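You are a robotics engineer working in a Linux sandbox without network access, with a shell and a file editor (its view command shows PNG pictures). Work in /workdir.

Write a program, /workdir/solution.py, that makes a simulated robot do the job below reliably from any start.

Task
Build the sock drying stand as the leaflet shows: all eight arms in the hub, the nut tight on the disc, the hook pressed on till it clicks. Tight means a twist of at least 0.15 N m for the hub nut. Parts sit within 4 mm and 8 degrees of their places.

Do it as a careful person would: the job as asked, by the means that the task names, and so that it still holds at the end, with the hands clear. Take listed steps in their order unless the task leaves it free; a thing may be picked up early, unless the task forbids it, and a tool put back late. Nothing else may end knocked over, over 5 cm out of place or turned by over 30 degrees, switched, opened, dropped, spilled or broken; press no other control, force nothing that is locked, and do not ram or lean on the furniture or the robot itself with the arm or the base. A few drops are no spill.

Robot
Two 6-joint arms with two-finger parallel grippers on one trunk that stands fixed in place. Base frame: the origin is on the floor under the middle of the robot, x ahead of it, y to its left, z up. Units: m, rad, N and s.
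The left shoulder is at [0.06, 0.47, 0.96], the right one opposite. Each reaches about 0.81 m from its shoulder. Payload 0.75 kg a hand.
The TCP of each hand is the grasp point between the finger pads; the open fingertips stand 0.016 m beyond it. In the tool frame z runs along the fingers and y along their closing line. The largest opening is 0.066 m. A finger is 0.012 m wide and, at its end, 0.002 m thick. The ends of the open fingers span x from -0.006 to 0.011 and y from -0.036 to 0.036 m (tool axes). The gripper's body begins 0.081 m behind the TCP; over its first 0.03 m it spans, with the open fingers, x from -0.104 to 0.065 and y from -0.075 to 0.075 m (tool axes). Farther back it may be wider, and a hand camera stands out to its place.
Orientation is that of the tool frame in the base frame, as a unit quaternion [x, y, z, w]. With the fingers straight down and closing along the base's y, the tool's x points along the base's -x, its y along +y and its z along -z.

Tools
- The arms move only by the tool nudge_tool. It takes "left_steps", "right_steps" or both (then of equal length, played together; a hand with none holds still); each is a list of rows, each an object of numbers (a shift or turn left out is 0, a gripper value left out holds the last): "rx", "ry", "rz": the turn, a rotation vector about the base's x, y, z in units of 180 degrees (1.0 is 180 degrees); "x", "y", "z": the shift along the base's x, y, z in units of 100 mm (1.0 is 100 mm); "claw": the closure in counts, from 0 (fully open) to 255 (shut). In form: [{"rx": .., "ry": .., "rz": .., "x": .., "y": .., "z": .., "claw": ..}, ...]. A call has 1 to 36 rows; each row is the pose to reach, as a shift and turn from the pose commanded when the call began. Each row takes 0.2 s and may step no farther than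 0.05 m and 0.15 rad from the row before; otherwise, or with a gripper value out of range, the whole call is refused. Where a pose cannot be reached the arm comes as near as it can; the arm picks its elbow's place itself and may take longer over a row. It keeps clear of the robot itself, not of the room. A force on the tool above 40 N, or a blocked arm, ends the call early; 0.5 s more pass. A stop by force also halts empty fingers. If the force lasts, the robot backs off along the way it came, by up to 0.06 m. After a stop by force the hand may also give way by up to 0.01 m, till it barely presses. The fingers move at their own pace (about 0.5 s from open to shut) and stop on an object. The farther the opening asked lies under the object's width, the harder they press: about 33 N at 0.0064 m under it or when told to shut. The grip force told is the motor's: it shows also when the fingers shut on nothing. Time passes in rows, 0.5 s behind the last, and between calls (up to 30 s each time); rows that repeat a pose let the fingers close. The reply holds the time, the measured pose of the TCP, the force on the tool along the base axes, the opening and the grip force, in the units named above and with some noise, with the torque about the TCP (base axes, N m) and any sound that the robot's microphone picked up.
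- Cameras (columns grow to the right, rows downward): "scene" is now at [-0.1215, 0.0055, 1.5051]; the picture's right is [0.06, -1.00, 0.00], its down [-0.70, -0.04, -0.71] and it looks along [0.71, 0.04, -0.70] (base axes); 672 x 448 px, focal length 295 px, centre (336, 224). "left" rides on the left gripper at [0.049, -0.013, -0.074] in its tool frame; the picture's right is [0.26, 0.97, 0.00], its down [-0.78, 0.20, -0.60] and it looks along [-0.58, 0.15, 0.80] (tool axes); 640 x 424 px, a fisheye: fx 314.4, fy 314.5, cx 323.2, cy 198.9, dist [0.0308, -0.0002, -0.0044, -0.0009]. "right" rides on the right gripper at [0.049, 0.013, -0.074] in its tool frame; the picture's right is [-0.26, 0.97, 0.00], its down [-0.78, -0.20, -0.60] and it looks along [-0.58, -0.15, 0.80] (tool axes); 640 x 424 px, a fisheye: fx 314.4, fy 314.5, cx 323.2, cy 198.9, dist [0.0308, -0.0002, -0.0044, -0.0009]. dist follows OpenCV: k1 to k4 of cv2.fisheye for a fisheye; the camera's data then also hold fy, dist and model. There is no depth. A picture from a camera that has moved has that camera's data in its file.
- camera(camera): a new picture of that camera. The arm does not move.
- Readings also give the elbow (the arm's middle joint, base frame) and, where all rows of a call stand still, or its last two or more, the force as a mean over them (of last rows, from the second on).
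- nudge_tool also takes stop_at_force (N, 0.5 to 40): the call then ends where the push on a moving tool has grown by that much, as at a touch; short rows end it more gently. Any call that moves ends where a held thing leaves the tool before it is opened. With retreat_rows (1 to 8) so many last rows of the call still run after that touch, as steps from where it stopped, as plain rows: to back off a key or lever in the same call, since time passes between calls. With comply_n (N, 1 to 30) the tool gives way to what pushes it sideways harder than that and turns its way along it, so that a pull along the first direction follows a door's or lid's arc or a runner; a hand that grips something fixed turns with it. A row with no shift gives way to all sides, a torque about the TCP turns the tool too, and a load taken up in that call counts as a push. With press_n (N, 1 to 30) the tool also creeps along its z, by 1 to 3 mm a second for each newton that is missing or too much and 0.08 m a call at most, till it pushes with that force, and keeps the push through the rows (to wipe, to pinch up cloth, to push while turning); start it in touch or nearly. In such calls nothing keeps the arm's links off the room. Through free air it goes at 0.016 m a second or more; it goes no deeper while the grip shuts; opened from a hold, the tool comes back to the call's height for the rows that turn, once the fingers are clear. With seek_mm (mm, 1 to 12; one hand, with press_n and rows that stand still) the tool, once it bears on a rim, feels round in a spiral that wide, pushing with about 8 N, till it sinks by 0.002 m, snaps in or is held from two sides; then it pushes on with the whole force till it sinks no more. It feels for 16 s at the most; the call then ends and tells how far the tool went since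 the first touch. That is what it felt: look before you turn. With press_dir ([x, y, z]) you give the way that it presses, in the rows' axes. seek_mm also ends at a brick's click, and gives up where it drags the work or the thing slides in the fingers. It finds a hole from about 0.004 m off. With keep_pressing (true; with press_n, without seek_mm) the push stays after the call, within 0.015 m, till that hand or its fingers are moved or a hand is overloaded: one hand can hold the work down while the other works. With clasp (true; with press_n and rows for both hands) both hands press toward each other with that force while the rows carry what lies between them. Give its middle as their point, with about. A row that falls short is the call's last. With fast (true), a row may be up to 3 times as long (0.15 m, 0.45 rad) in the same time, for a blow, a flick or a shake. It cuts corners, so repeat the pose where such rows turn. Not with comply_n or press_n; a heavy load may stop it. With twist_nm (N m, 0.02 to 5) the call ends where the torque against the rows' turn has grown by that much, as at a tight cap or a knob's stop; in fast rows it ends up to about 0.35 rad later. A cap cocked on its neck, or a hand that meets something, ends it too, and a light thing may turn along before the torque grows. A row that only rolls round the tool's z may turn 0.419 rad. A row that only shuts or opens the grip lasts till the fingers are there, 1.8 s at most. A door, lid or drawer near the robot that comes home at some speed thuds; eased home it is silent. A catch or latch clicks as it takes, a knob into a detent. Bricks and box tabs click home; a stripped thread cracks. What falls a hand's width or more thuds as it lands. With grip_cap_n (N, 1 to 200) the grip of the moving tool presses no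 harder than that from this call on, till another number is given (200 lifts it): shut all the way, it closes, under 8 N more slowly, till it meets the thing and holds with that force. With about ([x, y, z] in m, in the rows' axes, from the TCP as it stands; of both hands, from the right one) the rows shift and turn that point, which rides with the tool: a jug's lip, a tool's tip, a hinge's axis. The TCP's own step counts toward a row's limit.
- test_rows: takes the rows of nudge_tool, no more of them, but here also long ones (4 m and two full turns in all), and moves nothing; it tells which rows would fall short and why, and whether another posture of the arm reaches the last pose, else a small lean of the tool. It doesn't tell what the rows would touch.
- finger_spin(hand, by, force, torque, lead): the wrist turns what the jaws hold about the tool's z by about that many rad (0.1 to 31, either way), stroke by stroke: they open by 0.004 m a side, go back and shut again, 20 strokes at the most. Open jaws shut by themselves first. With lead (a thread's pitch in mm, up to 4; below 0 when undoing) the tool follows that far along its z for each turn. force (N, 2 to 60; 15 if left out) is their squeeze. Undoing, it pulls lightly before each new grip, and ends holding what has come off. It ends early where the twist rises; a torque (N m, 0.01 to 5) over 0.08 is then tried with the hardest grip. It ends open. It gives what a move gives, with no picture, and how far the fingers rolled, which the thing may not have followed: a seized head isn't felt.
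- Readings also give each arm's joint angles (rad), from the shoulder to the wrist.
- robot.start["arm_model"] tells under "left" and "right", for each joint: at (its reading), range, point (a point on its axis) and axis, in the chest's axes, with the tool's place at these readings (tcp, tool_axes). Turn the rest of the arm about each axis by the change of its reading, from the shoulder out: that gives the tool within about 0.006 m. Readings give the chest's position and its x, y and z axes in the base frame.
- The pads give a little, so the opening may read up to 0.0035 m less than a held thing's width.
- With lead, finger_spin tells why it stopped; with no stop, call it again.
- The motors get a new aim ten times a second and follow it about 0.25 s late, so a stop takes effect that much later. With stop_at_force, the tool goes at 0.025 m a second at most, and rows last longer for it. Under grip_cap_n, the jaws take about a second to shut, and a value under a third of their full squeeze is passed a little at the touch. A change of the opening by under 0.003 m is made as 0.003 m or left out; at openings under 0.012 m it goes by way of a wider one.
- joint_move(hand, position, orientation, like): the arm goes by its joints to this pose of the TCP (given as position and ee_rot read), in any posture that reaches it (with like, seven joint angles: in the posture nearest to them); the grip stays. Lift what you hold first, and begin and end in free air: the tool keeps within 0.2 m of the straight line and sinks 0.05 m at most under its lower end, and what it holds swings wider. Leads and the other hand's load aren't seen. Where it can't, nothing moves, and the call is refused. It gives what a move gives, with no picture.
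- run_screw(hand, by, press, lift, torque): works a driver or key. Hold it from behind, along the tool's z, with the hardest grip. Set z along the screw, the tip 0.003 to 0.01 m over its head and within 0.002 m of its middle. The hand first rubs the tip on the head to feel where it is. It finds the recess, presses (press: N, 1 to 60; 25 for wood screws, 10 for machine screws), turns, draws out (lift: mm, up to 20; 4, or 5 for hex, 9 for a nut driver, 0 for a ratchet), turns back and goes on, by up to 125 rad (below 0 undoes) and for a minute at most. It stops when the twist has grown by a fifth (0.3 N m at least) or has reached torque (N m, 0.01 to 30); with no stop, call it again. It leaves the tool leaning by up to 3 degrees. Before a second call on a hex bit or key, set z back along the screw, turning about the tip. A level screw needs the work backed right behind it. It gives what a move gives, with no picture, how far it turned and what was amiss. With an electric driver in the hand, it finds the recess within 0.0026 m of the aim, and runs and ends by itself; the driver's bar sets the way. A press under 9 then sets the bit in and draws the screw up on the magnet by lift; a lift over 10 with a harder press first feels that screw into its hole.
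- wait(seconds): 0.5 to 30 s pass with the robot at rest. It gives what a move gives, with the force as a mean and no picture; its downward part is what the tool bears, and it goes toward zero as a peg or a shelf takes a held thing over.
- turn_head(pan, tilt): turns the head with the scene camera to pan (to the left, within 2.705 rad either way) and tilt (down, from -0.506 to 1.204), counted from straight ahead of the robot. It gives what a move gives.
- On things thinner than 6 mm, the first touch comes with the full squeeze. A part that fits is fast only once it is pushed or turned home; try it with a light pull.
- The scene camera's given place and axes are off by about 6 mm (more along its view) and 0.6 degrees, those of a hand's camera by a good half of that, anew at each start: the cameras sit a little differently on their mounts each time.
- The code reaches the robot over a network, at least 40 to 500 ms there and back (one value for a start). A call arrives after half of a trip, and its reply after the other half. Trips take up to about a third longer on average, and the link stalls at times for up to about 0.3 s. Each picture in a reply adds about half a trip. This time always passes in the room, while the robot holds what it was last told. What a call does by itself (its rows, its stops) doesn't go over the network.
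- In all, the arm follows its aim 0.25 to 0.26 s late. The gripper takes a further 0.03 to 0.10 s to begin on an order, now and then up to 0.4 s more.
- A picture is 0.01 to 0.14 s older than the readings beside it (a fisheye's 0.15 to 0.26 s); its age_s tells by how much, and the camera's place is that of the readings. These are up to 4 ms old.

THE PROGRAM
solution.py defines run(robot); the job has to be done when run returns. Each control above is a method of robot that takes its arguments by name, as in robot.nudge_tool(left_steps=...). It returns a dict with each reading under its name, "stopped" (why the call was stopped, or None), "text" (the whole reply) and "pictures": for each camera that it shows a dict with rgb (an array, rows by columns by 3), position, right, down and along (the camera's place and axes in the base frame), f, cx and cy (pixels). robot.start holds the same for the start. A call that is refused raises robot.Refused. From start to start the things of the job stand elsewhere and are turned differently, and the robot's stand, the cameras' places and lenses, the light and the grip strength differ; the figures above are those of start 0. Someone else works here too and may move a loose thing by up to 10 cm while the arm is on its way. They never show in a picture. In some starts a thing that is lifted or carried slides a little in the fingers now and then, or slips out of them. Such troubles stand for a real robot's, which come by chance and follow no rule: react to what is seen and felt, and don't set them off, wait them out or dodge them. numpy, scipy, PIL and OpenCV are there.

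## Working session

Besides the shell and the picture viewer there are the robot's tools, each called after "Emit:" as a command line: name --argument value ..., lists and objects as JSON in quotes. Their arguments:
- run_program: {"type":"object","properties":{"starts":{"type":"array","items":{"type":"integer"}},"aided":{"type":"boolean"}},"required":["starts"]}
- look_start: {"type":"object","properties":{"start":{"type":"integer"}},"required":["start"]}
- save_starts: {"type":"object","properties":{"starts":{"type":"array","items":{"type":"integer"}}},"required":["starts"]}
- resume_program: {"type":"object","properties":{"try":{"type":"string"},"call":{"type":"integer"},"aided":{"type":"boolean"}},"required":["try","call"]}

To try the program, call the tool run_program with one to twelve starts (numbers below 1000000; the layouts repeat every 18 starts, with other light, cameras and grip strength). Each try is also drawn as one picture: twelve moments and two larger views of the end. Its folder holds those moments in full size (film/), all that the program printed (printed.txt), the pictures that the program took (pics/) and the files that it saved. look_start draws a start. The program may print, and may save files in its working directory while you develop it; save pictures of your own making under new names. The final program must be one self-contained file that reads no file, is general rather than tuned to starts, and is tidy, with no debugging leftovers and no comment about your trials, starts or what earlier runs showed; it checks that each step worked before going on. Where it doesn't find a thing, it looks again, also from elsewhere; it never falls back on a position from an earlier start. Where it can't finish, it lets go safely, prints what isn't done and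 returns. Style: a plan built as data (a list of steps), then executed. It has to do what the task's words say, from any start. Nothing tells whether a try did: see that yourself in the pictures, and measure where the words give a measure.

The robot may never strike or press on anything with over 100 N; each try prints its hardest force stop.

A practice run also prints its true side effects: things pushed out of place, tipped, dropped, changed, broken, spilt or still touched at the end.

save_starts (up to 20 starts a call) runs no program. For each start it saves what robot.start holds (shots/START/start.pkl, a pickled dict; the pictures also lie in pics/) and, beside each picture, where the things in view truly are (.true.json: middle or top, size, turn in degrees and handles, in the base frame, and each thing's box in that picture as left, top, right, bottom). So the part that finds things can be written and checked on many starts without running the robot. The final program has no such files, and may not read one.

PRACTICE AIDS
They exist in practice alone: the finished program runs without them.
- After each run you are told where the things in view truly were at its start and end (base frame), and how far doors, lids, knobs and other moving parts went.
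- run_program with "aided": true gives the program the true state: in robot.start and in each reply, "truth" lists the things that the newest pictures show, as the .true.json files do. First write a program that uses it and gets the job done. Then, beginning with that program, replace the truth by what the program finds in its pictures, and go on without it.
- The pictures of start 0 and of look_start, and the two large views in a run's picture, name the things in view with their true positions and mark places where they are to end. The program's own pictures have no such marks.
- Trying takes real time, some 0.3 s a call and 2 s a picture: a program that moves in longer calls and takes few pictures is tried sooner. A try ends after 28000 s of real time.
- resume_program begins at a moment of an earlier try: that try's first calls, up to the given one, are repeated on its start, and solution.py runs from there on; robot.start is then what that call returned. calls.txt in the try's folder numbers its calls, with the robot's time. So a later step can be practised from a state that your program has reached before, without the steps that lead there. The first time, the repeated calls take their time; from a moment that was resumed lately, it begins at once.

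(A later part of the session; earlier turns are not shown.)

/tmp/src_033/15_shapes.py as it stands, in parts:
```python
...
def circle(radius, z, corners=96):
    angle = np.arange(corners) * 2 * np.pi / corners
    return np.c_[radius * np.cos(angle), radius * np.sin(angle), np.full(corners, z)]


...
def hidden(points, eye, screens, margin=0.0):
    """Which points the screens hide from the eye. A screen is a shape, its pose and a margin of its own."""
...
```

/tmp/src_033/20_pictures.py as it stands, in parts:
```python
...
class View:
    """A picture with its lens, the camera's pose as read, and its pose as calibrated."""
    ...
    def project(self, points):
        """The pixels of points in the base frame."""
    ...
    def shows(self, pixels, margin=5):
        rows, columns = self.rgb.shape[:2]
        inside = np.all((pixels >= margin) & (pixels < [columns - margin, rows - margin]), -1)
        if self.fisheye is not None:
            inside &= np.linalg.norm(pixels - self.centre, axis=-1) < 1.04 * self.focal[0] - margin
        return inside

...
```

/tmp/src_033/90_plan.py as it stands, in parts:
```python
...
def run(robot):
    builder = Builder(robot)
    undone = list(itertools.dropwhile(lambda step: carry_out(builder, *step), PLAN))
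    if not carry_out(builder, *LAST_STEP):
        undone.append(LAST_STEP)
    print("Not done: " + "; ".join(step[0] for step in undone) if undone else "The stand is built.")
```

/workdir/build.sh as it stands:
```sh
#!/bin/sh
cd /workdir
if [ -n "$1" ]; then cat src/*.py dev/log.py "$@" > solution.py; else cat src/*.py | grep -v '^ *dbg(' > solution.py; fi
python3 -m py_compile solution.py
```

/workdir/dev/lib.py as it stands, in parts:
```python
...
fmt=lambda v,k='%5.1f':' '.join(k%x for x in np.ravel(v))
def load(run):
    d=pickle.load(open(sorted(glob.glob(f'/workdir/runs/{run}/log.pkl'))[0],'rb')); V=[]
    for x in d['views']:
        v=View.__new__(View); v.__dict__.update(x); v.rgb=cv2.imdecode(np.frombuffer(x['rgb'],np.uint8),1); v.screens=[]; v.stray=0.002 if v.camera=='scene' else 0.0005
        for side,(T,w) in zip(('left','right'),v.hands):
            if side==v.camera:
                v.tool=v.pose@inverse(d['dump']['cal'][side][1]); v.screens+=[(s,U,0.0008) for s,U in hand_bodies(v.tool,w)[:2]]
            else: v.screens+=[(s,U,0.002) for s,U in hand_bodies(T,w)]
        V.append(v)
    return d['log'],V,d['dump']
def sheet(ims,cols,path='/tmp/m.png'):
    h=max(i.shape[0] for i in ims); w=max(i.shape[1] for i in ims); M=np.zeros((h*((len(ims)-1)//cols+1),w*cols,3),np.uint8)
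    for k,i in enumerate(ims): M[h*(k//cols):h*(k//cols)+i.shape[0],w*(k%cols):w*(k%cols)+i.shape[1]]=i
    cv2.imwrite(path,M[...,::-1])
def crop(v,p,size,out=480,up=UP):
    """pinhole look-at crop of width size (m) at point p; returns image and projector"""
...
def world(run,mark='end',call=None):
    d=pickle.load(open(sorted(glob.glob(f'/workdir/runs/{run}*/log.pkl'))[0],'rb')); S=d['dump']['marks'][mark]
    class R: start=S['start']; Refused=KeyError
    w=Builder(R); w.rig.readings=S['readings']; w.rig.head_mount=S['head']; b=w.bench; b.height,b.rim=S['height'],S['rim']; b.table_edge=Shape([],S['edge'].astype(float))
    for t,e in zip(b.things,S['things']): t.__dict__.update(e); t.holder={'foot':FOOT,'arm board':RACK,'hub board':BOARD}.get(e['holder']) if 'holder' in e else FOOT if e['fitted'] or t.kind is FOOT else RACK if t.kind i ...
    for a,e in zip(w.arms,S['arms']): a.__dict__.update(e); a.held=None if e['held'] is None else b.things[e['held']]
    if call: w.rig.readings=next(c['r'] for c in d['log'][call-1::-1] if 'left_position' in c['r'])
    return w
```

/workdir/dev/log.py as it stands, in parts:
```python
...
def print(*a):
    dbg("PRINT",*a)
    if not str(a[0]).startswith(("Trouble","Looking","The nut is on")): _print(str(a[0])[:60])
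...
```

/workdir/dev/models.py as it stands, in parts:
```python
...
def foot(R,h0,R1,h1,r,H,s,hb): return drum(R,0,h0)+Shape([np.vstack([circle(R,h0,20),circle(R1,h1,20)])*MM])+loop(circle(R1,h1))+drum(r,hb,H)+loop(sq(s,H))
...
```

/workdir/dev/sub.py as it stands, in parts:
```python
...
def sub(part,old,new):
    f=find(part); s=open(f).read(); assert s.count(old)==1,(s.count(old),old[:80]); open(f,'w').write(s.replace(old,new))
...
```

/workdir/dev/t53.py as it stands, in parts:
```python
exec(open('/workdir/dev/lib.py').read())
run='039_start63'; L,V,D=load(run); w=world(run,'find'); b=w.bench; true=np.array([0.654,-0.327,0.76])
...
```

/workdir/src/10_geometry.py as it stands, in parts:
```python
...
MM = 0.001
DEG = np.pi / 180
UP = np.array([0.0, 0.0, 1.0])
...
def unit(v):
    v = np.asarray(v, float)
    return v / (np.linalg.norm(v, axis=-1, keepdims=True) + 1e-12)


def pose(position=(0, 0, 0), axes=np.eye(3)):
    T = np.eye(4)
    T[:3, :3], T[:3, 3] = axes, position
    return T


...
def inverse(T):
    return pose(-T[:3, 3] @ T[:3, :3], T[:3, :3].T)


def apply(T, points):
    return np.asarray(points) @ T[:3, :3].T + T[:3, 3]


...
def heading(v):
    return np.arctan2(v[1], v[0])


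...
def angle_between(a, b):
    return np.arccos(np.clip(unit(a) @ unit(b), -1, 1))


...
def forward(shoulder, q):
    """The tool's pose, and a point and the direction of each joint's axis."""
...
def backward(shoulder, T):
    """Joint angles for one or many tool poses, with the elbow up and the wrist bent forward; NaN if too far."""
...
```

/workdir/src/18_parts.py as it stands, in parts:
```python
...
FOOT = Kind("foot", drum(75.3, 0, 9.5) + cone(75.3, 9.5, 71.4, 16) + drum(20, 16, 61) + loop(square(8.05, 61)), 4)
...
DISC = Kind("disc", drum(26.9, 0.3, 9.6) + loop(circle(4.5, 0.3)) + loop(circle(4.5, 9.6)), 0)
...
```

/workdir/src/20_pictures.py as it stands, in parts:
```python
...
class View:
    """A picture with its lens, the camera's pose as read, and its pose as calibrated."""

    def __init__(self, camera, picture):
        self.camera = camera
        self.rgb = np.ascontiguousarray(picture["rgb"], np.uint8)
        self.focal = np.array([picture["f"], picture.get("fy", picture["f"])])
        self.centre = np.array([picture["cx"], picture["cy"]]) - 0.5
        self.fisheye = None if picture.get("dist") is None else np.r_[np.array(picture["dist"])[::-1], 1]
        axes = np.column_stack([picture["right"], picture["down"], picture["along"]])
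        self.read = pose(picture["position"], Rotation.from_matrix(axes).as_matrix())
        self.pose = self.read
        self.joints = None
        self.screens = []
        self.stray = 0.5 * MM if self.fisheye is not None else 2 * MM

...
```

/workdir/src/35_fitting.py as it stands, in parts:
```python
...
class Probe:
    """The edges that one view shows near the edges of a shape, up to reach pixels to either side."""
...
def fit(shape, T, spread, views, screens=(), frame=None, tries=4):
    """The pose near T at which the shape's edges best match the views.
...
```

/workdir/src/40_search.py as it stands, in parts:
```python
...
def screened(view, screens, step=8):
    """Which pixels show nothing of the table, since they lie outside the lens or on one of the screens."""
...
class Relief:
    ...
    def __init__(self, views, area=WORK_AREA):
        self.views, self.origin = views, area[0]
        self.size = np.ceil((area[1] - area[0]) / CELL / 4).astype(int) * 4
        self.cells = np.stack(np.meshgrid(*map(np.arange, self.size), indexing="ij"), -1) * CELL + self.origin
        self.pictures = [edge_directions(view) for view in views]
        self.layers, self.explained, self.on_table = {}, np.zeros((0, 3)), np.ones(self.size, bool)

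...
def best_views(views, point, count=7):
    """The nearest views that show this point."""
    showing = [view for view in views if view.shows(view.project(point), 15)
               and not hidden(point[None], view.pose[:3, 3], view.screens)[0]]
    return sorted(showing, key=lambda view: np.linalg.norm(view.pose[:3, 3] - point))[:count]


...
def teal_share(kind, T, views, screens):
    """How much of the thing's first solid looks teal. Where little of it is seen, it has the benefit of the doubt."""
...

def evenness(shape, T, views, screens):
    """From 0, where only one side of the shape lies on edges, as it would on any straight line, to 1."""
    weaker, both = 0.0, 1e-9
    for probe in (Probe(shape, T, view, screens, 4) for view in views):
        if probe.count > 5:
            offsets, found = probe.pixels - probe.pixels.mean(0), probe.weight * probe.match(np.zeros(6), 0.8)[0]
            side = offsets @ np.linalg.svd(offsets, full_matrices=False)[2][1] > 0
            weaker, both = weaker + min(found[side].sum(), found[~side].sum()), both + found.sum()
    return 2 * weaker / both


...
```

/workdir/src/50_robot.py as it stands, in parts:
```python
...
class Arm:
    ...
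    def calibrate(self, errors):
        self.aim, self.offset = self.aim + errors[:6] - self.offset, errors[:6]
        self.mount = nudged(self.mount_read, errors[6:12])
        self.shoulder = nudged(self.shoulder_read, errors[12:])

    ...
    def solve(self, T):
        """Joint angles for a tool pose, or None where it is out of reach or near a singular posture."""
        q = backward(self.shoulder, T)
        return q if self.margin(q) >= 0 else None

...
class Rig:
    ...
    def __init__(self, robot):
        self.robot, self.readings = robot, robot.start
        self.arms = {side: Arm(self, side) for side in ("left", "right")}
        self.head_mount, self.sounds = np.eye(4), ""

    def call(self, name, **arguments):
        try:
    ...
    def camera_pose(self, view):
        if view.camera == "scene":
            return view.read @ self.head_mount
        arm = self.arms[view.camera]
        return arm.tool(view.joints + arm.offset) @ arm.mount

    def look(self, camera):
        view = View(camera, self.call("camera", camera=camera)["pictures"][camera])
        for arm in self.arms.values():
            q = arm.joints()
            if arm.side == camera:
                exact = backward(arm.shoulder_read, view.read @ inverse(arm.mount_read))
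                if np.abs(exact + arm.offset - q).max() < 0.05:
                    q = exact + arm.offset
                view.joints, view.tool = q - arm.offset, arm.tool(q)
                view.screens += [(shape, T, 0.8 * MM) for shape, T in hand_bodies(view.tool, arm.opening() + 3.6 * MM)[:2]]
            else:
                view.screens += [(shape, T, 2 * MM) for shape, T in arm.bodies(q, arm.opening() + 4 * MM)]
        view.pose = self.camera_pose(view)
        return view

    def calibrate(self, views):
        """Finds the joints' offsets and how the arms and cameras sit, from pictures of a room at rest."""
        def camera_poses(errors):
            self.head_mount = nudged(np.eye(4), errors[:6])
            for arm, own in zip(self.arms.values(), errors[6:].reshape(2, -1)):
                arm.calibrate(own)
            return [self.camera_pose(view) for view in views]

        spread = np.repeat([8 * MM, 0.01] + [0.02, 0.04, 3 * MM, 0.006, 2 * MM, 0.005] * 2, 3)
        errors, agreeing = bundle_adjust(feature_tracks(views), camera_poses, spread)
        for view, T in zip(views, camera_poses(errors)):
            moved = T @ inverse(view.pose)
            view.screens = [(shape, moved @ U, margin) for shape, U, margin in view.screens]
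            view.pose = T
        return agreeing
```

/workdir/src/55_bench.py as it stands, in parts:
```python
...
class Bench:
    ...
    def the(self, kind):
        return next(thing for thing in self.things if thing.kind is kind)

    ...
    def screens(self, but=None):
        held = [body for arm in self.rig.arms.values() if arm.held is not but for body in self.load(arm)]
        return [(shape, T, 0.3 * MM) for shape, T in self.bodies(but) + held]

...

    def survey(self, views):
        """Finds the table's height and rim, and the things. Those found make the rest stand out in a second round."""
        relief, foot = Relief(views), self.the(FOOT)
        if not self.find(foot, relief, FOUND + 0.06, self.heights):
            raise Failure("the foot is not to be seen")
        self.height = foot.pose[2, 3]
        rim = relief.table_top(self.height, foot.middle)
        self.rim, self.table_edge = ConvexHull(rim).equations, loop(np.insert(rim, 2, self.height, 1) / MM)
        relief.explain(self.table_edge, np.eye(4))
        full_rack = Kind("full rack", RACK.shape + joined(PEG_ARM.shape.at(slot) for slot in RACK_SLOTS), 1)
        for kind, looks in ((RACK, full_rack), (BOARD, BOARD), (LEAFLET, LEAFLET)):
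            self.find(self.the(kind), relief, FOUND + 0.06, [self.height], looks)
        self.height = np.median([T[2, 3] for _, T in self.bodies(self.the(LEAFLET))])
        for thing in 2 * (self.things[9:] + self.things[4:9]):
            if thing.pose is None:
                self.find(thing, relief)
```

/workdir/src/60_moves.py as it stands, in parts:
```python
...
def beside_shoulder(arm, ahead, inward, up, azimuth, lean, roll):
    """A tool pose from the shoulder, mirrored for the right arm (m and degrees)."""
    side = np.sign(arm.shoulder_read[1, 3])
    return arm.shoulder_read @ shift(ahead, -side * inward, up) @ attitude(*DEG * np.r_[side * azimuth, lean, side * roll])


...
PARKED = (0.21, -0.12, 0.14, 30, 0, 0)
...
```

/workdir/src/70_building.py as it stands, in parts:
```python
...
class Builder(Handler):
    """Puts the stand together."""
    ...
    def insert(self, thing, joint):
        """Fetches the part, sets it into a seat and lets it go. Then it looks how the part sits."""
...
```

```bash
cd /workdir && cat > dev/replay.py <<'EOF'
# replay(run) -> builder + views from the pics/ of a final-form run (needs shots/START/start.pkl)
exec(open('/workdir/dev/lib.py').read())
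def replay(run, upto=31, more=()):
    S=pickle.load(open(f'/workdir/shots/{run.split("start")[1]}/start.pkl','rb'))
    files=sorted(glob.glob(f'/workdir/runs/{run}/pics/*.json'),key=lambda f:int(os.path.basename(f).split('_')[0]))[3:]
    class R: start=dict(S); Refused=KeyError
    w=Builder(R)
    def put(a,q):
        T=forward(a.shoulder_read,q)[0]
        w.rig.readings.update({f'{a.side}_position':T[:3,3],f'{a.side}_joint angles':np.insert(q*a.sign,2,0),f'{a.side}_ee_rot':Rotation.from_matrix(T[:3,:3]).as_quat()})
    def view(k):
        f=files[k]; cam=f.split('_')[-1][:-5]; P=json.load(open(f)); P['rgb']=cv2.imread(f[:-4]+'png')[...,::-1]
        for a in w.arms:
            put(a, backward(a.shoulder_read, View(cam,P).read@inverse(a.mount_read)) if a.side==cam else a.solve(beside_shoulder(a,*PARKED))-a.offset)
        R.camera=lambda camera: {'pictures':{cam:P}}
        v=w.rig.look(cam); v.n=k; v.file=os.path.basename(f); return v
    V=[view(k) for k in range(31)]
    cache=f'/workdir/runs/{run}/cal.pkl'
    if os.path.exists(cache):
        got=pickle.load(open(cache,'rb')); g=globals(); keep=g['bundle_adjust'],g['feature_tracks']
        g['bundle_adjust']=lambda *a:got; g['feature_tracks']=lambda v:0
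        w.rig.calibrate(V); g['bundle_adjust'],g['feature_tracks']=keep
    else:
        g=globals(); keep=g['bundle_adjust']
        def ba(*a):
            r=keep(*a); pickle.dump(r,open(cache,'wb')); return r
        g['bundle_adjust']=ba; print(w.rig.calibrate(V)); g['bundle_adjust']=keep
    return w,V,view,files
EOF
cat > /tmp/a.py <<'EOF'
exec(open('/workdir/dev/replay.py').read())
w,V,view,files=replay('040_start68')
b=w.bench; b.survey(V)
for t in b.things[:9]: print(t.kind.name, None if t.pose is None else (t.middle, heading(t.pose[:3,0])/DEG, angle_between(t.pose[:3,2],UP)/DEG))
p=np.array([0.49,-0.263,0.751])
ims=[]
for v in best_views(V,p,6):
    im,pr=crop(v,p,0.3,420)
    for t,c in zip(b.things[2:9],[(255,0,0),(0,0,0),(0,255,0),(0,0,255),(255,255,0),(255,0,255),(0,255,255)]):
        if t.pose is not None:
            P=Probe(t.kind.shape,t.pose,v,(),3)
            if P.count:
                for q in pr(P.points): cv2.circle(im,tuple(int(x) for x in q),1,c,-1)
    ims.append(im)
sheet(ims,3)
EOF
python3 /tmp/a.py
```

```text
[250. 209. 215. 118. 277. 235. 125. 106. 299.  78.  65. 136.  37. 270.  63. 243.  75. 168. 192. 137. 223. 107. 280. 129. 168. 275. 223. 344. 198. 176. 299.]
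   search foot m 0.51 s 561 493.2   7.1 738.4 0.51
   search full rack m 0.56 s 3256 516.2 250.0 736.9 0.56
   search hub board m 0.52 s 498 461.0 -321.4 737.7 0.52
   search leaflet m 0.70 s 578 873.2 -126.9 740.0 0.70
   refit arm m 0.63 s 391  -0.1  -0.1   0.1  15.1  -0.4   3.2 
   refit arm m 0.67 s 380   0.4   0.0   0.1  15.9  -5.1   2.8 
   refit arm m 0.62 s 365   0.3   0.3   0.7  15.2 -11.1   4.1 
   refit arm m 0.63 s 443   0.0   0.4   0.9  13.6 -12.1   2.2 
   refit arm m 0.64 s 461   0.2   0.2   0.6   3.4 -12.5  -4.1 
   refit arm m 0.63 s 401   0.6   0.1  -0.4   7.5  -7.2  -4.5 
   refit arm m 0.62 s 391   0.8   0.1  -0.3   7.5 -22.2  -4.4 
   refit arm m 0.62 s 367   0.9   0.7  -0.1   9.2 -29.4  -3.8 
   refit pole m 0.39 s 190   0.1  -0.3   0.4   4.0  -0.6   2.2 
   search hub m 0.61 s 495 305.8 -253.0 738.7 0.61
   search disc m 0.25 s 55 552.7 -273.4 739.8 0.25
   search nut m 0.41 s 114 616.3 -332.1 738.2 0.41
   search hook m 0.46 s 128 535.2 -245.2 756.2 0.46
   search disc m 0.22 s 49 563.3 -270.7 739.9 0.22
foot (array([0.4932, 0.0072, 0.7689]), np.float64(52.70894034015219), np.float64(0.10614281546433016))
arm board (array([0.5161, 0.2496, 0.7679]), np.float64(-98.36026640495982), np.float64(0.6755199641997719))
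hub board (array([ 0.461 , -0.3214,  0.7517]), np.float64(-96.49977369163719), np.float64(0.17352682496471686))
leaflet (array([ 0.8523, -0.1184,  0.8728]), np.float64(-23.410333134358297), np.float64(0.8479204538034266))
pole (array([ 0.5454, -0.3767,  0.8213]), np.float64(-96.37134624574911), np.float64(0.07120424282155076))
hub (array([ 0.3057, -0.2529,  0.7868]), np.float64(34.75803230646711), np.float64(0.1345040834227019))
disc None
nut (array([ 0.6157, -0.3321,  0.7524]), np.float64(28.846566165156), np.float64(2.6299534597517096))
hook (array([ 0.5522, -0.2697,  0.7531]), np.float64(-145.3548221549818), np.float64(96.06656816647246))
```

View /tmp/m.png

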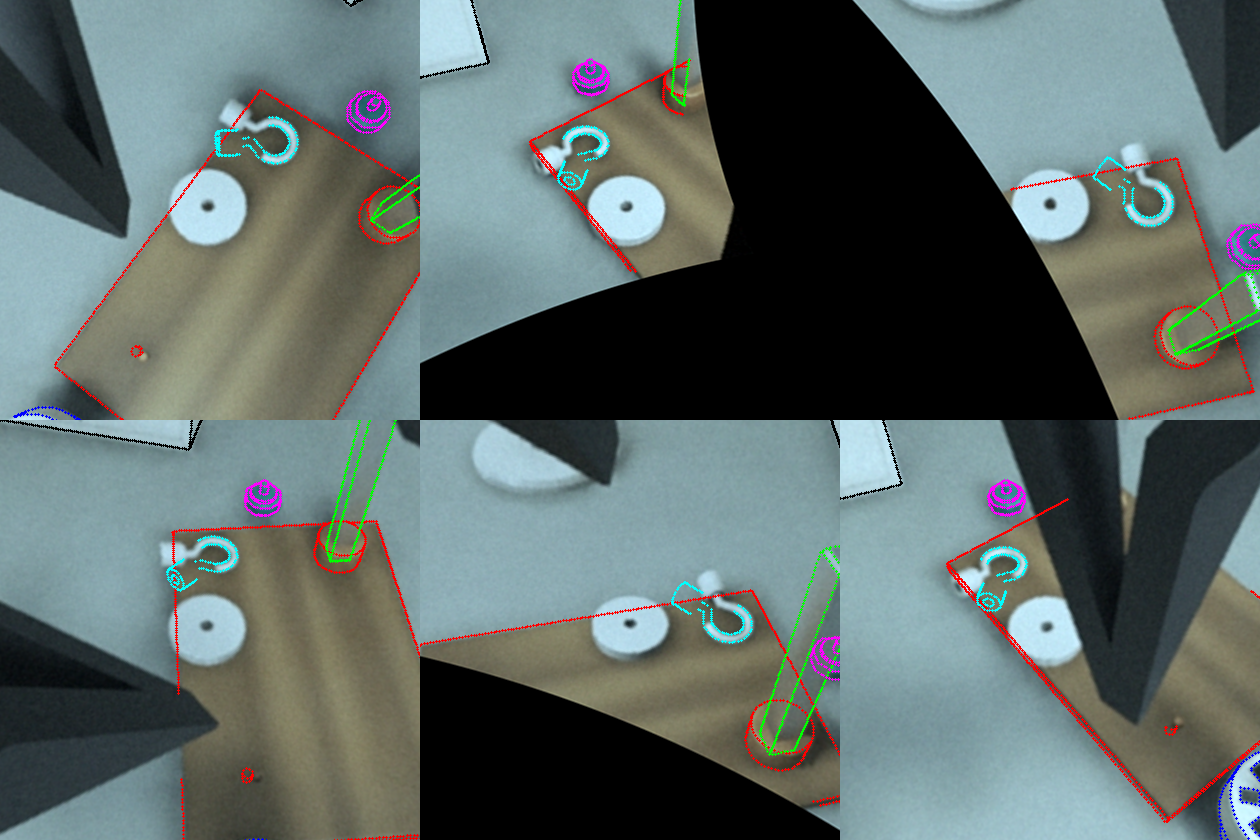

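```bash
cd /workdir && cat > /tmp/a.py <<'EOF'
exec(open('/workdir/dev/replay.py').read())
VERBOSE=False
w,V,view,files=replay('040_start68')
T=pose([0.491,-0.260,0.746])
vs=best_views(V,T[:3,3])
f=fit(DISC.shape,T,[3*MM]*3+[0.05,0.05,0.001],vs); print(f.merit, teal_share(DISC,f.pose,vs,[]))
for v in vs: print(v.camera, v.rgb[tuple(np.rint(v.project(apply(f.pose,[0.015,0,0.0096]))).astype(int)[::-1])])
for cam in ('scene','left','right'):
    px=np.vstack([v.rgb[::6,::6].reshape(-1,3) for v in V if v.camera==cam]).astype(float); px=px[px.mean(1)>15]
    hi=px[px.mean(1)>np.percentile(px.mean(1),97)]
    print(cam, px.mean(0)/px.mean(), np.median(hi,0))
EOF
python3 /tmp/a.py; grep -n "teal\|\.rgb" src/*.py | cut -c1-190
```

```text
0.7402989751869125 0.8380281690140845
right [186 223 237]
right [193 234 247]
right [187 223 240]
right [177 209 221]
right [177 211 229]
right [192 235 247]
right [183 222 236]
scene [1.0683 1.0184 0.9133] [214. 210. 196.]
left [1.0225 1.0263 0.9513] [193. 194. 188.]
right [0.8811 1.0475 1.0714] [181. 215. 228.]
src/18_parts.py:10:    teal: bool = False
src/18_parts.py:55:PEG_ARM = Kind("arm", BAR + peg(56) + peg(114.3), 1, (90, -90), teal=True)
src/18_parts.py:58:           + drum(10.9, 16, 18.8) + drum(3.3, 18.8, 28.2), 8, (0, 90, 135), teal=True)
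src/20_pictures.py:8:        self.rgb = np.ascontiguousarray(picture["rgb"], np.uint8)
src/20_pictures.py:42:        rows, columns = self.rgb.shape[:2]
src/20_pictures.py:51:        image = cv2.GaussianBlur(self.rgb.astype(np.float32), (0, 0), 0.6)
src/30_calibration.py:8:        keys, found = sift.detectAndCompute(cv2.cvtColor(view.rgb, cv2.COLOR_RGB2GRAY), None)
src/40_search.py:10:    rows, columns = view.rgb.shape[:2]
src/40_search.py:121:            colour = np.log(cv2.remap(cv2.blur(view.rgb, (3, 3)), pixels, None, cv2.INTER_LINEAR) + 10.0)
src/40_search.py:140:def is_teal(rgb):
src/40_search.py:145:def teal_share(kind, T, views, screens):
src/40_search.py:146:    """How much of the thing's first solid looks teal. Where little of it is seen, it has the benefit of the doubt."""
src/40_search.py:149:    points, marks = apply(T, mixes @ hull), [np.full(4, kind.teal)]
src/40_search.py:153:        marks.append(is_teal(view.rgb[tuple(np.rint(pixels[seen]).astype(int).T[::-1])]))
src/40_search.py:169:    """Likely poses of an arm that lies anyhow: along the longest teal streak that the other things do not explain."""
src/40_search.py:175:        marks = np.where(is_teal(view.rgb), 1, -0.7) * ~screened(view, view.screens) * ~screened(view, known, 2)
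src/40_search.py:212:                and (teal_share(kind, found.pose, views, screens) > 0.5) == kind.teal
src/55_bench.py:75:        share = teal_share(thing.kind, found.pose, views, screens)
src/55_bench.py:76:        return found if (share > 0.25 if thing.kind.teal else share < 0.55) else Fit(at)
```

```bash
cd /workdir; ls runs/*/log.pkl | wc -l; cat > /tmp/a.py <<'EOF'
exec(open('/workdir/dev/lib.py').read())
VERBOSE=False
def colours(kind,T,views,screens):
    hull = kind.shape.hulls[0]
    mixes = np.random.default_rng(0).dirichlet(np.full(len(hull), 3 / len(hull)), 40)
    points=apply(T, mixes @ hull); out=[np.zeros((0,3))]
    for view in views:
        pixels = view.project(points)
        seen = view.shows(pixels) & ~hidden(points, view.pose[:3, 3], view.screens + list(screens))
        out.append(view.rgb[tuple(np.rint(pixels[seen]).astype(int).T[::-1])])
    return np.vstack(out)
R={}
done=set()
for f in sorted(glob.glob('/workdir/runs/03[0-9]*/log.pkl'))[::-1]:
    run=f.split('/')[-2]
    if run.split('_')[1] in done: continue
    try: L,V,D=load(run); w=world(run,'find')
    except Exception as e: continue
    done.add(run.split('_')[1]); b=w.bench
    for cam in ('scene','left','right'):
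        vs=[v for v in V[:31] if v.camera==cam]
        C={t.kind.name:colours(t.kind,t.pose,vs,b.screens(t)) for t in b.things[:9] if t.pose is not None}
        C['arm']=np.vstack([colours(t.kind,t.pose,vs,b.screens(t)) for t in b.things[9:] if t.pose is not None])
        R[run,cam]=C
pickle.dump(R,open('/tmp/col.pkl','wb')); print(len(R))
EOF
time python3 /tmp/a.py; cat > /tmp/b.py <<'EOF'
import pickle,numpy as np
R=pickle.load(open('/tmp/col.pkl','rb'))
for (run,cam),C in R.items():
    if cam=='scene': continue
    F=C['foot']; W=np.median(F/F.mean(1,keepdims=True),0); s=f'{run[4:]} {cam[0]} n{len(F)} lvl {np.median(F):.0f} sat {np.mean(F.max(1)>250):.2f} g/r {W[1]/W[0]:.2f} b/r {W[2]/W[0]:.2f} |'
    for k in ('pole','hub','disc','hook','nut','arm'):
        if k in C and len(C[k])>20:
            X=C[k]/W; r=(X[:,1]-5)/(X[:,0]+.1); s+=f' {k[0]} {np.percentile(r,25 if k in ("nut","arm") else 75):.2f}'
    print(s)
EOF
python3 /tmp/b.py
```

```text
93
138
start67 l n292 lvl 204 sat 0.01 g/r 0.96 b/r 0.88 | h 0.93 d 0.99 h 0.98 n 1.57 a 1.70
start67 r n385 lvl 219 sat 0.22 g/r 1.10 b/r 1.13 | h 0.97 d 0.99 h 0.99 n 1.82 a 1.53
start66 l n262 lvl 221 sat 0.30 g/r 0.97 b/r 0.90 | h 0.98 d 0.98 n 1.55 a 1.69
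start66 r n268 lvl 210 sat 0.01 g/r 0.97 b/r 0.94 | h 0.98 d 0.98 h 0.98 n 1.77 a 1.50
start65 l n400 lvl 174 sat 0.00 g/r 0.93 b/r 0.84 | h 0.93 d 0.99 h 0.96 n 1.73 a 1.78
start65 r n286 lvl 203 sat 0.00 g/r 0.97 b/r 0.92 | h 0.99 d 0.99 h 0.98 n 1.92 a 1.68
start64 l n381 lvl 165 sat 0.00 g/r 0.93 b/r 0.84 | h 0.93 d 0.98 h 0.97 n 1.48 a 1.70
start64 r n329 lvl 202 sat 0.00 g/r 0.97 b/r 0.85 | h 0.98 d 0.98 h 0.97 n 1.70 a 1.45
start63 l n343 lvl 184 sat 0.00 g/r 0.97 b/r 0.90 | h 0.94 d 0.99 h 0.96 a 1.73
start63 r n325 lvl 212 sat 0.07 g/r 0.95 b/r 0.88 | h 0.98 d 0.98 h 0.97 a 1.49
start62 l n299 lvl 200 sat 0.00 g/r 0.99 b/r 0.95 | h 0.98 d 0.99 h 0.98 n 1.69 a 1.75
start62 r n348 lvl 207 sat 0.03 g/r 0.99 b/r 0.95 | h 0.98 d 0.98 h 0.98 n 1.89 a 1.44
start61 l n309 lvl 212 sat 0.14 g/r 0.97 b/r 0.91 | h 0.99 d 1.01 h 0.99 a 1.64
start61 r n279 lvl 195 sat 0.00 g/r 0.98 b/r 0.93 | h 0.98 d 0.98 h 0.99 n 1.39 a 1.45
start60 l n356 lvl 203 sat 0.02 g/r 0.99 b/r 0.92 | h 0.96 d 0.98 h 0.97 n 1.49 a 1.78
start60 r n465 lvl 203 sat 0.00 g/r 0.96 b/r 0.90 | h 0.98 d 0.98 h 0.98 n 1.73 a 1.67
start59 l n322 lvl 207 sat 0.00 g/r 0.95 b/r 0.91 | h 0.98 d 0.99 h 0.96 n 1.51 a 1.76
start59 r n270 lvl 206 sat 0.07 g/r 0.94 b/r 0.87 | h 0.99 d 1.01 h 0.98 n 1.52 a 1.57
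start58 l n404 lvl 219 sat 0.10 g/r 1.00 b/r 0.97 | h 0.95 d 0.98 h 0.98 n 1.61 a 1.74
start58 r n296 lvl 217 sat 0.01 g/r 0.99 b/r 0.95 | h 0.98 d 0.98 h 0.98 n 1.68 a 1.39
start57 l n299 lvl 199 sat 0.00 g/r 0.92 b/r 0.83 | h 0.99 d 1.00 h 0.98 n 1.61 a 1.61
start57 r n292 lvl 223 sat 0.23 g/r 0.97 b/r 0.91 | h 1.00 d 1.01 h 1.01 n 1.90 a 1.36
start56 l n285 lvl 234 sat 0.21 g/r 0.99 b/r 0.95 | h 0.98 d 0.98 h 0.89 n 1.64 a 1.85
start56 r n385 lvl 229 sat 0.29 g/r 0.96 b/r 0.93 | h 1.01 d 0.97 h 0.94 n 1.74 a 1.84
start55 l n505 lvl 209 sat 0.00 g/r 1.00 b/r 0.97 | h 0.96 d 0.98 h 0.96 n 1.79 a 1.88
start55 r n253 lvl 223 sat 0.06 g/r 1.02 b/r 1.00 | h 0.98 d 0.98 h 0.98 n 1.91 a 1.68
start54 l n397 lvl 161 sat 0.00 g/r 0.96 b/r 0.87 | h 0.94 d 0.98 h 0.98 n 1.61 a 1.84
start54 r n392 lvl 199 sat 0.00 g/r 0.97 b/r 0.90 | h 0.98 d 0.97 h 0.99 n 1.73 a 1.63
start53 l n358 lvl 193 sat 0.00 g/r 0.96 b/r 0.90 | h 0.98 d 0.99 h 0.97 n 1.64 a 1.81
start53 r n444 lvl 206 sat 0.01 g/r 0.96 b/r 0.91 | h 0.99 d 0.98 h 0.98 n 1.60 a 1.39
start51 l n280 lvl 196 sat 0.00 g/r 0.96 b/r 0.88 | h 0.89 d 0.98 h 0.96 n 1.59 a 1.75
start51 r n387 lvl 221 sat 0.22 g/r 0.97 b/r 0.92 | h 0.98 d 0.98 h 0.97 n 1.80 a 1.41
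start50 l n356 lvl 204 sat 0.08 g/r 0.93 b/r 0.85 | h 0.97 d 0.99 h 0.98 n 1.82 a 1.86
start50 r n332 lvl 200 sat 0.00 g/r 0.97 b/r 0.92 | h 0.98 d 0.98 h 0.98 n 1.96 a 1.54
start48 l n254 lvl 184 sat 0.00 g/r 0.98 b/r 0.91 | h 0.98 d 0.98 h 0.97 n 1.71 a 1.74
start48 r n292 lvl 201 sat 0.00 g/r 0.94 b/r 0.86 | h 0.98 d 0.97 h 0.97 n 1.74 a 1.53
start46 l n374 lvl 225 sat 0.28 g/r 0.99 b/r 0.95 | h 0.97 d 0.98 h 0.98 n 1.66 a 1.66
start46 r n312 lvl 232 sat 0.33 g/r 0.97 b/r 0.90 | h 1.00 d 1.01 h 0.98 n 1.75 a 1.42
start42 l n348 lvl 181 sat 0.00 g/r 0.97 b/r 0.91 | h 0.97 d 0.98 h 0.97 n 1.50 a 1.80
start42 r n466 lvl 188 sat 0.00 g/r 0.99 b/r 0.92 | h 0.98 d 0.98 h 0.98 n 1.85 a 1.71
start39 l n297 lvl 218 sat 0.17 g/r 0.95 b/r 0.88 | h 0.97 d 1.03 h 0.97 n 1.54 a 1.79
start39 r n281 lvl 221 sat 0.02 g/r 0.96 b/r 0.91 | h 0.98 d 0.98 h 0.98 n 1.92 a 1.50
start47 l n403 lvl 198 sat 0.00 g/r 0.97 b/r 0.93 | h 0.96 d 0.99 h 0.97 n 1.71 a 1.64
start47 r n284 lvl 198 sat 0.00 g/r 0.95 b/r 0.91 | h 0.99 d 0.99 h 0.98 n 1.90 a 1.41
start44 l n319 lvl 212 sat 0.03 g/r 0.98 b/r 0.95 | h 1.00 d 1.00 h 1.00 n 1.65 a 1.76
start44 r n351 lvl 207 sat 0.03 g/r 0.99 b/r 0.95 | h 1.00 d 0.99 h 0.99 n 1.97 a 1.50
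start43 l n331 lvl 188 sat 0.00 g/r 1.02 b/r 0.98 | h 0.99 d 0.98 h 0.97 n 1.48 a 1.59
start43 r n285 lvl 201 sat 0.00 g/r 1.04 b/r 1.01 | h 1.00 d 0.99 h 0.99 n 1.42 a 1.34
start41 l n326 lvl 180 sat 0.00 g/r 0.96 b/r 0.89 | h 0.98 d 0.99 h 0.97 n 1.47 a 1.78
start41 r n276 lvl 197 sat 0.03 g/r 1.00 b/r 0.94 | h 0.99 d 0.99 h 0.98 n 1.57 a 1.55
start38 l n292 lvl 166 sat 0.00 g/r 0.99 b/r 0.93 | h 0.95 d 0.97 h 0.95 n 1.67 a 1.70
start38 r n374 lvl 204 sat 0.00 g/r 0.98 b/r 0.93 | h 0.97 d 0.98 h 0.96 n 1.46 a 1.60
start49 l n291 lvl 204 sat 0.12 g/r 0.92 b/r 0.84 | h 0.94 d 0.99 h 0.97 n 1.63 a 1.66
start49 r n382 lvl 192 sat 0.00 g/r 0.97 b/r 0.89 | h 0.97 d 0.98 h 0.98 n 1.77 a 1.33
start45 l n364 lvl 207 sat 0.09 g/r 1.00 b/r 0.97 | h 0.97 d 0.99 h 0.99 a 1.79
start45 r n324 lvl 212 sat 0.00 g/r 0.95 b/r 0.93 | h 0.98 d 0.98 h 0.98 a 1.54
start37 l n526 lvl 221 sat 0.11 g/r 1.06 b/r 1.07 | h 0.96 d 0.98 h 0.96 n 1.69 a 1.83
start37 r n308 lvl 209 sat 0.00 g/r 0.99 b/r 0.96 | h 0.98 d 0.99 h 0.99 n 1.84 a 1.53
start36 l n425 lvl 158 sat 0.00 g/r 0.99 b/r 0.94 | h 0.96 d 0.97 h 0.98 n 1.50 a 1.86
start36 r n396 lvl 204 sat 0.01 g/r 0.98 b/r 0.94 | h 0.98 d 0.97 h 0.99 n 1.82 a 1.65
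start34 l n426 lvl 170 sat 0.00 g/r 0.98 b/r 0.89 | h 0.94 d 0.97 h 0.96 n 1.64 a 1.71
start34 r n343 lvl 194 sat 0.00 g/r 0.94 b/r 0.85 | h 0.97 d 0.97 h 0.97 n 1.42 a 1.39
start31 l n296 lvl 217 sat 0.03 g/r 0.97 b/r 0.94 | h 0.94 d 0.99 h 0.98 n 1.60 a 1.75
start31 r n383 lvl 202 sat 0.00 g/r 0.95 b/r 0.90 | h 0.96 d 0.98 h 0.98 n 1.81 a 1.55
start22 l n411 lvl 214 sat 0.11 g/r 0.96 b/r 0.92 | h 0.95 d 0.99 h 0.99 n 1.72 a 1.91
start22 r n301 lvl 211 sat 0.01 g/r 0.99 b/r 0.95 | h 0.97 d 0.98 h 0.98 n 1.87 a 1.45
start35 l n393 lvl 197 sat 0.04 g/r 0.96 b/r 0.88 | h 0.98 d 1.01 h 0.99 n 1.57 a 1.43
start35 r n291 lvl 184 sat 0.00 g/r 0.93 b/r 0.84 | h 1.00 d 1.00 h 1.00 n 1.36 a 1.28
start33 l n284 lvl 191 sat 0.00 g/r 0.92 b/r 0.84 | h 0.87 d 0.99 h 0.96 n 1.58 a 1.72
start33 r n388 lvl 188 sat 0.00 g/r 0.96 b/r 0.89 | h 0.97 d 0.98 h 0.97 n 1.79 a 1.35
start32 l n338 lvl 190 sat 0.00 g/r 0.93 b/r 0.85 | h 0.96 d 0.99 h 0.98 n 1.70 a 1.80
start32 r n329 lvl 210 sat 0.10 g/r 0.96 b/r 0.90 | h 0.98 d 0.99 h 0.99 n 1.87 a 1.48
start30 l n233 lvl 205 sat 0.00 g/r 0.98 b/r 0.92 | h 0.97 d 0.98 a 1.65
start30 r n305 lvl 207 sat 0.02 g/r 0.99 b/r 0.94 | h 0.98 d 0.97 h 0.97 n 1.68 a 1.40
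start29 l n410 lvl 206 sat 0.26 g/r 0.94 b/r 0.84 | h 0.92 d 1.04 h 0.97 n 1.65 a 1.65
start29 r n284 lvl 195 sat 0.00 g/r 0.97 b/r 0.90 | h 0.98 d 0.99 h 0.98 n 1.87 a 1.46
start28 l n393 lvl 186 sat 0.00 g/r 0.98 b/r 0.91 | h 0.94 d 0.98 h 0.97 n 1.62 a 1.63
start28 r n303 lvl 197 sat 0.00 g/r 0.97 b/r 0.92 | h 0.98 d 0.98 h 0.97 n 1.66 a 1.36
start24 l n352 lvl 202 sat 0.00 g/r 1.00 b/r 0.93 | h 0.97 d 0.98 h 0.97 n 1.55 a 1.77
start24 r n396 lvl 175 sat 0.00 g/r 0.96 b/r 0.89 | h 0.98 d 0.98 h 0.98 n 1.69 a 1.59
start9 l n349 lvl 202 sat 0.02 g/r 0.95 b/r 0.88 | h 0.96 d 1.01 h 0.98 a 1.71
start9 r n326 lvl 204 sat 0.01 g/r 0.96 b/r 0.89 | h 0.98 d 0.98 h 0.98 a 1.48
start4 l n430 lvl 177 sat 0.00 g/r 0.97 b/r 0.87 | h 0.92 d 0.98 h 0.98 n 1.64 a 1.78
start4 r n296 lvl 228 sat 0.10 g/r 0.99 b/r 0.93 | h 0.98 d 0.99 h 0.99 n 1.78 a 1.42
start14 l n335 lvl 226 sat 0.39 g/r 0.96 b/r 0.88 | h 0.96 d 1.02 h 1.00 n 1.72 a 1.78
start14 r n336 lvl 200 sat 0.00 g/r 0.97 b/r 0.92 | h 0.98 d 0.98 h 0.98 n 1.85 a 1.40
start12 l n246 lvl 191 sat 0.00 g/r 0.97 b/r 0.90 | h 0.98 d 0.98 a 1.75
start12 r n284 lvl 194 sat 0.00 g/r 0.97 b/r 0.92 | h 0.98 d 0.97 h 0.96 n 1.69 a 1.48
start11 l n413 lvl 187 sat 0.00 g/r 0.96 b/r 0.90 | h 0.94 d 0.99 h 0.96 n 1.67 a 1.75
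start11 r n287 lvl 185 sat 0.00 g/r 1.00 b/r 0.92 | h 0.98 d 0.98 h 0.98 n 1.86 a 1.53
start10 l n399 lvl 188 sat 0.00 g/r 0.98 b/r 0.92 | h 0.79 d 0.99 h 0.98 n 0.95 a 1.66
start10 r n306 lvl 207 sat 0.03 g/r 0.94 b/r 0.88 | h 0.76 d 0.99 h 0.98 n 1.69 a 1.33
real	0m31.874s
user	0m30.890s
sys	0m0.576s
```

```bash
cd /workdir && cat > /tmp/e.py <<'EOF'
exec(open('dev/sub.py').read())
s=open('src/40_search.py').read()
a=s.index('def is_teal'); b=s.index('def evenness')
s=s[:a]+'''def colours(kind, T, view, screens=()):
    """The colours in which a view shows the thing's first solid."""
    hull = kind.shape.hulls[0]
    points = apply(T, np.random.default_rng(0).dirichlet(np.full(len(hull), 3 / len(hull)), 40) @ hull)
    pixels = view.project(points)
    seen = view.shows(pixels) & ~hidden(points, view.pose[:3, 3], view.screens + list(screens))
    return view.rgb[tuple(np.rint(pixels[seen]).astype(int).T[::-1])]


def is_teal(rgb, white):
    red, green, blue = np.moveaxis(rgb / white, -1, 0)
    return (green > 1.18 * red + 5) & (blue > 1.11 * red)


def teal_share(kind, T, views, screens):
    """How much of the thing looks teal. Where little of it is seen, it has the benefit of the doubt."""
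    marks = [is_teal(colours(kind, T, view, screens), view.white) for view in views]
    return np.concatenate(marks + [np.full(4, kind.teal)]).mean()


'''+s[b:]
open('src/40_search.py','w').write(s)
sub('40_search','marks = np.where(is_teal(view.rgb), 1, -0.7) * ~screened(view, view.screens) * ~screened(view, known, 2)',
 'marks = np.where(is_teal(view.rgb, view.white), 1, -0.7) * ~screened(view, view.screens) * ~screened(view, known, 2)')
sub('40_search','and (teal_share(kind, found.pose, views, screens) > 0.5) == kind.teal','and (kind is FOOT or (teal_share(kind, found.pose, views, screens) > 0.5) == kind.teal)')
sub('20_pictures','''    """A picture with its lens, the camera's pose as read, and its pose as calibrated."""''','''    """A picture with its lens, how it shows white, the camera's pose as read, and its pose as calibrated."""''')
sub('20_pictures','''        self.joints = None
''','''        self.joints = self.tool = self.white = None
''')
sub('50_robot','''        self.head_mount, self.sounds = np.eye(4), ""
''','''        self.head_mount, self.sounds = np.eye(4), ""
        self.whites = {camera: np.ones(3) for camera in robot.start["pictures"]}
''')
sub('50_robot','''        view.pose = self.camera_pose(view)
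        return view
''','''        view.pose, view.white = self.camera_pose(view), self.whites[camera]
        return view
''')
sub('55_bench','''    def survey(self, views):''','''    def balance_colours(self, views):
        """Notes how each camera shows white, by the foot."""
        for camera, white in self.rig.whites.items():
            seen = [colours(FOOT, self.the(FOOT).pose, view) for view in views if view.camera == camera]
            white[:] = np.sqrt(3) * np.median(unit(np.vstack(seen + [white])), 0)

    def survey(self, views):''')
sub('55_bench','''        self.height = foot.pose[2, 3]
        rim =''','''        self.height = foot.pose[2, 3]
        self.balance_colours(views)
        rim =''')
s=open('dev/lib.py').read()
s=s.replace("v.screens=[]; v.stray=0.002","v.screens=[]; v.white=WH[v.camera]; v.stray=0.002").replace("def load(run):\n","WH={c:np.array([1.04,1.01,0.95]) for c in ('scene','left','right')}\ndef load(run):\n").replace("w=Builder(R); w.rig.readings=S['readings'];","w=Builder(R); w.rig.whites=WH; w.rig.readings=S['readings'];")
open('dev/lib.py','w').write(s)
EOF
python3 /tmp/e.py; cat dev/log.py | head -70; cat dev/resume.py; cat dev/go.py
cat > /tmp/a.py <<'EOF'
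exec(open('/workdir/dev/replay.py').read())
w,V,view,files=replay('040_start68')
b=w.bench; b.survey(V); print(w.rig.whites)
for t in b.things[4:9]: print(t.kind.name, None if t.pose is None else (t.middle, heading(t.pose[:3,0])/DEG, angle_between(t.pose[:3,2],UP)/DEG))
p=np.array([0.49,-0.263,0.751])
ims=[]
for v in best_views(V,p,6):
    im,pr=crop(v,p,0.3,420)
    for t,c in zip(b.things[2:9],[(255,0,0),(0,0,0),(0,255,0),(0,0,255),(255,255,0),(255,0,255),(0,255,255)]):
        if t.pose is not None:
            P=Probe(t.kind.shape,t.pose,v,(),3)
            if P.count:
                for q in pr(P.points): cv2.circle(im,tuple(int(x) for x in q),1,c,-1)
    ims.append(im)
sheet(ims,3)
EOF
python3 /tmp/a.py | grep -v "refit arm"
```

```text
import pickle, time, traceback, base64, zlib
np.set_printoptions(precision=4, suppress=True, linewidth=200, legacy='1.25')
fmt=lambda v,k='%5.1f':' '.join(k%x for x in np.ravel(v))
LOG=[]; TXT=[]; VIEWS=[]; DUMP={'marks':{}}; CLOCK=[0]; RESUME=None
def dbg(*a): TXT.append(f'[{len(LOG)} v{len(VIEWS)-1} {CLOCK[0]:.0f}s] '+' '.join(str(x) for x in a))
def note(views,kind,found):
    for k,v in enumerate(views): v.fits.append((kind.name,inverse(v.pose)@(found.pose if found.strays is None else pose(found.strays[k])@found.pose),found.merit))
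    return ''
_print=print
def print(*a):
    dbg("PRINT",*a)
    if not str(a[0]).startswith(("Trouble","Looking","The nut is on")): _print(str(a[0])[:60])
_call=Rig.call
def _logged(self,name,**kw):
    try: r=_call(self,name,**kw)
    except Failure: LOG.append(dict(name=name,kw=kw,r={})); raise
    LOG.append(dict(name=name,kw=kw,r={k:v for k,v in r.items() if k!='pictures'})); CLOCK[0]=r.get('clock',CLOCK[0])
    if r.get('truth'): DUMP['truth']=r['truth']
    ex=[l for l in r['text'].split('\n') if not l.startswith(('left_','right_','chest','head','clock','taken','stops so')) and 'allow' not in l]
    if ex: dbg('   TEXT',str(ex)[:300])
    return r
Rig.call=_logged
_look=Rig.look
def _looked(self,c):
    v=_look(self,c); v.truth=LOG[-1]['r'].get('truth'); v.call=len(LOG); v.n=len(VIEWS); v.fits=[]; v.hands=[(a.tool(),a.opening()) for a in self.arms.values()]; VIEWS.append(v)
    for old in VIEWS[-60:-59]: old.__dict__.pop('slopes',None)
    return v
Rig.look=_looked
_play=Arm.play
def _played(self,*a,**k):
    try: return _play(self,*a,**k)
    finally:
        if LOG: LOG[-1].update(side=self.side,aim=self.aim.copy(),q=self.joints(),sag=self.sag(self.joints()),way=self.way.copy())
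Arm.play=_played
_hop=Arm.hop
def _hopped(self,*a,**k):
    try: return _hop(self,*a,**k)
    finally: LOG[-1].update(side=self.side,aim=self.aim.copy(),q=self.joints(),sag=self.sag(self.joints()),way=self.way.copy())
Arm.hop=_hopped
_init=Mover.__init__
def _inited(self,robot):
    global W
    W=self
    if RESUME is None: DUMP['start']={k:(v if k!='pictures' else {c:{**p,'rgb':np.zeros((1,1,3))} for c,p in v.items()}) for k,v in robot.start.items()}; return _init(self,robot)
    S=pickle.loads(zlib.decompress(base64.b64decode(RESUME))); DUMP['start']=S['start']; DUMP['base']=0
    class R: start=S['start']
    _init(self,R); self.rig.robot=robot; restore(self,S)
    if 'left_position' in robot.start: self.rig.readings=robot.start
Mover.__init__=_inited
def restore(w,S):
    w.rig.readings=S['readings']; w.rig.head_mount=S['head']; b=w.bench; b.height,b.rim=S['height'],S['rim']; b.table_edge=Shape([],S['edge'].astype(float))
    for t,d in zip(b.things,S['things']): t.__dict__.update(d); t.holder={'foot':FOOT,'arm board':RACK,'hub board':BOARD}.get(d['holder']) if 'holder' in d else FOOT if d['fitted'] or t.kind is FOOT else RACK if t.kind is PEG_ARM else None
    for a,d in zip(w.arms,S['arms']): a.__dict__.update(d); a.held=None if d['held'] is None else b.things[d['held']]
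def mark(name):
    b=W.bench; dbg('MARK',name)
    if b.rim is None: return
    DUMP['marks'][name]=pickle.loads(pickle.dumps(dict(call=len(LOG),start=DUMP['start'],readings={k:v for k,v in W.rig.readings.items() if k not in('pictures','truth')},head=W.rig.head_mount,height=b.height,rim=b.rim,edge=b.table_edge.edges[::2].astype(np.float16),
        things=[{k:v.name if isinstance(v,Kind) else v for k,v in t.__dict__.items() if k!='kind'} for t in b.things],
        arms=[{**{k:v for k,v in a.__dict__.items() if k not in('rig','limits')},'held':a.held and b.things.index(a.held)} for a in W.arms])))
def save():
    open('dbg.txt','w').write('\n'.join(TXT)+'\n')
    DUMP['cal']={a.side:(a.offset,a.mount,a.shoulder) for a in W.arms}
    vs=[{k:x for k,x in v.__dict__.items() if k in ('camera','rgb','focal','centre','fisheye','read','pose','joints','tool','truth','call','n','hands','fits')} for v in VIEWS]
    for v in vs: v['rgb']=cv2.imencode('.jpg',v['rgb'],[cv2.IMWRITE_JPEG_QUALITY,97,cv2.IMWRITE_JPEG_SAMPLING_FACTOR,cv2.IMWRITE_JPEG_SAMPLING_FACTOR_444])[1].tobytes()
    pickle.dump(dict(log=LOG,views=vs,dump=DUMP),open('log.pkl','wb'))
def truth(*names):
    for t in DUMP.get('truth',[]):
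        if any(n in t['name'] for n in names) and t['foot_top_z'][1]>0.85 or t['name'] in names: dbg('   TRUTH',t['name'],t['centre'],t['yaw'],t['tilt'],t['foot_top_z'])
experiment=globals().get('run')
def run(robot):
import sys,pickle,zlib,base64,glob,os
run,name=sys.argv[1:3]; d=sorted(glob.glob(f'/workdir/runs/{run}*'))[0]
P=pickle.load(open(d+'/log.pkl','rb')); S=P['dump']['marks'][name]
base=int(open(d+'/calls.txt').read().strip().split('\n')[-1].split()[0])-len(P['log'])
open('/workdir/dev/state.py','w').write('RESUME=%r\nFROM=%r\n'%(base64.b64encode(zlib.compress(pickle.dumps(S))).decode(),name)); print(os.path.basename(d),'call',S['call']+base)
if RESUME:
    _k=[''.join(s[0].split()[:1+s[0].startswith('arm')]) for s in PLAN]
    if FROM.startswith('fail'):
        _i=_k.index(AT); _s=PLAN[_i]; _first=[1]
        def _f(w,*a):
            if _first: _first.pop(); raise Failure('resumed')
            _s[1](w,*a)
        PLAN[:]=[(_s[0],_f,*_s[2:])]+PLAN[_i+1:]
    else: PLAN[:]=PLAN[_k.index(FROM)+1:]
if globals().get('UNTIL'): PLAN[:]=PLAN[:[''.join(s[0].split()[:1+s[0].startswith('arm')]) for s in PLAN].index(UNTIL)+1]
   search foot m 0.51 s 561 493.2   7.1 738.4 0.51
   search full rack m 0.56 s 3256 516.2 250.0 736.9 0.56
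   search hub board m 0.52 s 498 461.0 -321.4 737.7 0.52
   search leaflet m 0.70 s 578 873.2 -126.9 740.0 0.70
   refit pole m 0.39 s 190   0.1  -0.3   0.4   4.0  -0.6   2.2 
   search hub m 0.61 s 495 305.8 -253.0 738.7 0.61
   search disc m 0.74 s 230 491.3 -260.9 746.3 0.74
   search nut m 0.41 s 114 616.3 -332.1 738.2 0.41
   search hook m 0.80 s 212 562.2 -237.7 756.4 0.80
{'scene': array([1.0333, 1.0142, 0.951 ]), 'right': array([0.8659, 1.0357, 1.0869]), 'left': array([1.012 , 1.0162, 0.9724])}
pole (array([ 0.5454, -0.3767,  0.8213]), np.float64(-96.37134624574911), np.float64(0.07120424282155076))
hub (array([ 0.3057, -0.2529,  0.7868]), np.float64(34.75803230646711), np.float64(0.1345040834227019))
disc (array([ 0.4911, -0.2609,  0.7512]), np.float64(-0.005736001726146751), np.float64(1.9535456734779308))
nut (array([ 0.6157, -0.3321,  0.7524]), np.float64(28.846566165156), np.float64(2.6299534597517096))
hook (array([ 0.56  , -0.2674,  0.7533]), np.float64(-4.209775369239717), np.float64(96.06731629807834))
```

```bash
cd /workdir && python3 - <<'EOF'
s=open('dev/log.py').read()
s=s.replace("head=W.rig.head_mount,","head=W.rig.head_mount,whites=W.rig.whites,").replace("w.rig.readings=S['readings']; w.rig.head_mount","w.rig.whites=S.get('whites',w.rig.whites); w.rig.readings=S['readings']; w.rig.head_mount").replace("('camera','rgb',","('camera','white','rgb',")
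open('dev/log.py','w').write(s)
s=open('dev/lib.py').read()
s=s.replace("v.white=WH[v.camera];","WH[v.camera][:]=x.get('white',[1.04,1.01,0.95]); v.white=WH[v.camera];")
open('dev/lib.py','w').write(s)
EOF
./build.sh; python3 dev/unused.py; df -h . | tail -1
```

```text
unused globals ['__add__']
attrs set()
undefined {'refusal', 'failure'}
/dev/vda        252G  7.3G   74G   9% /
```

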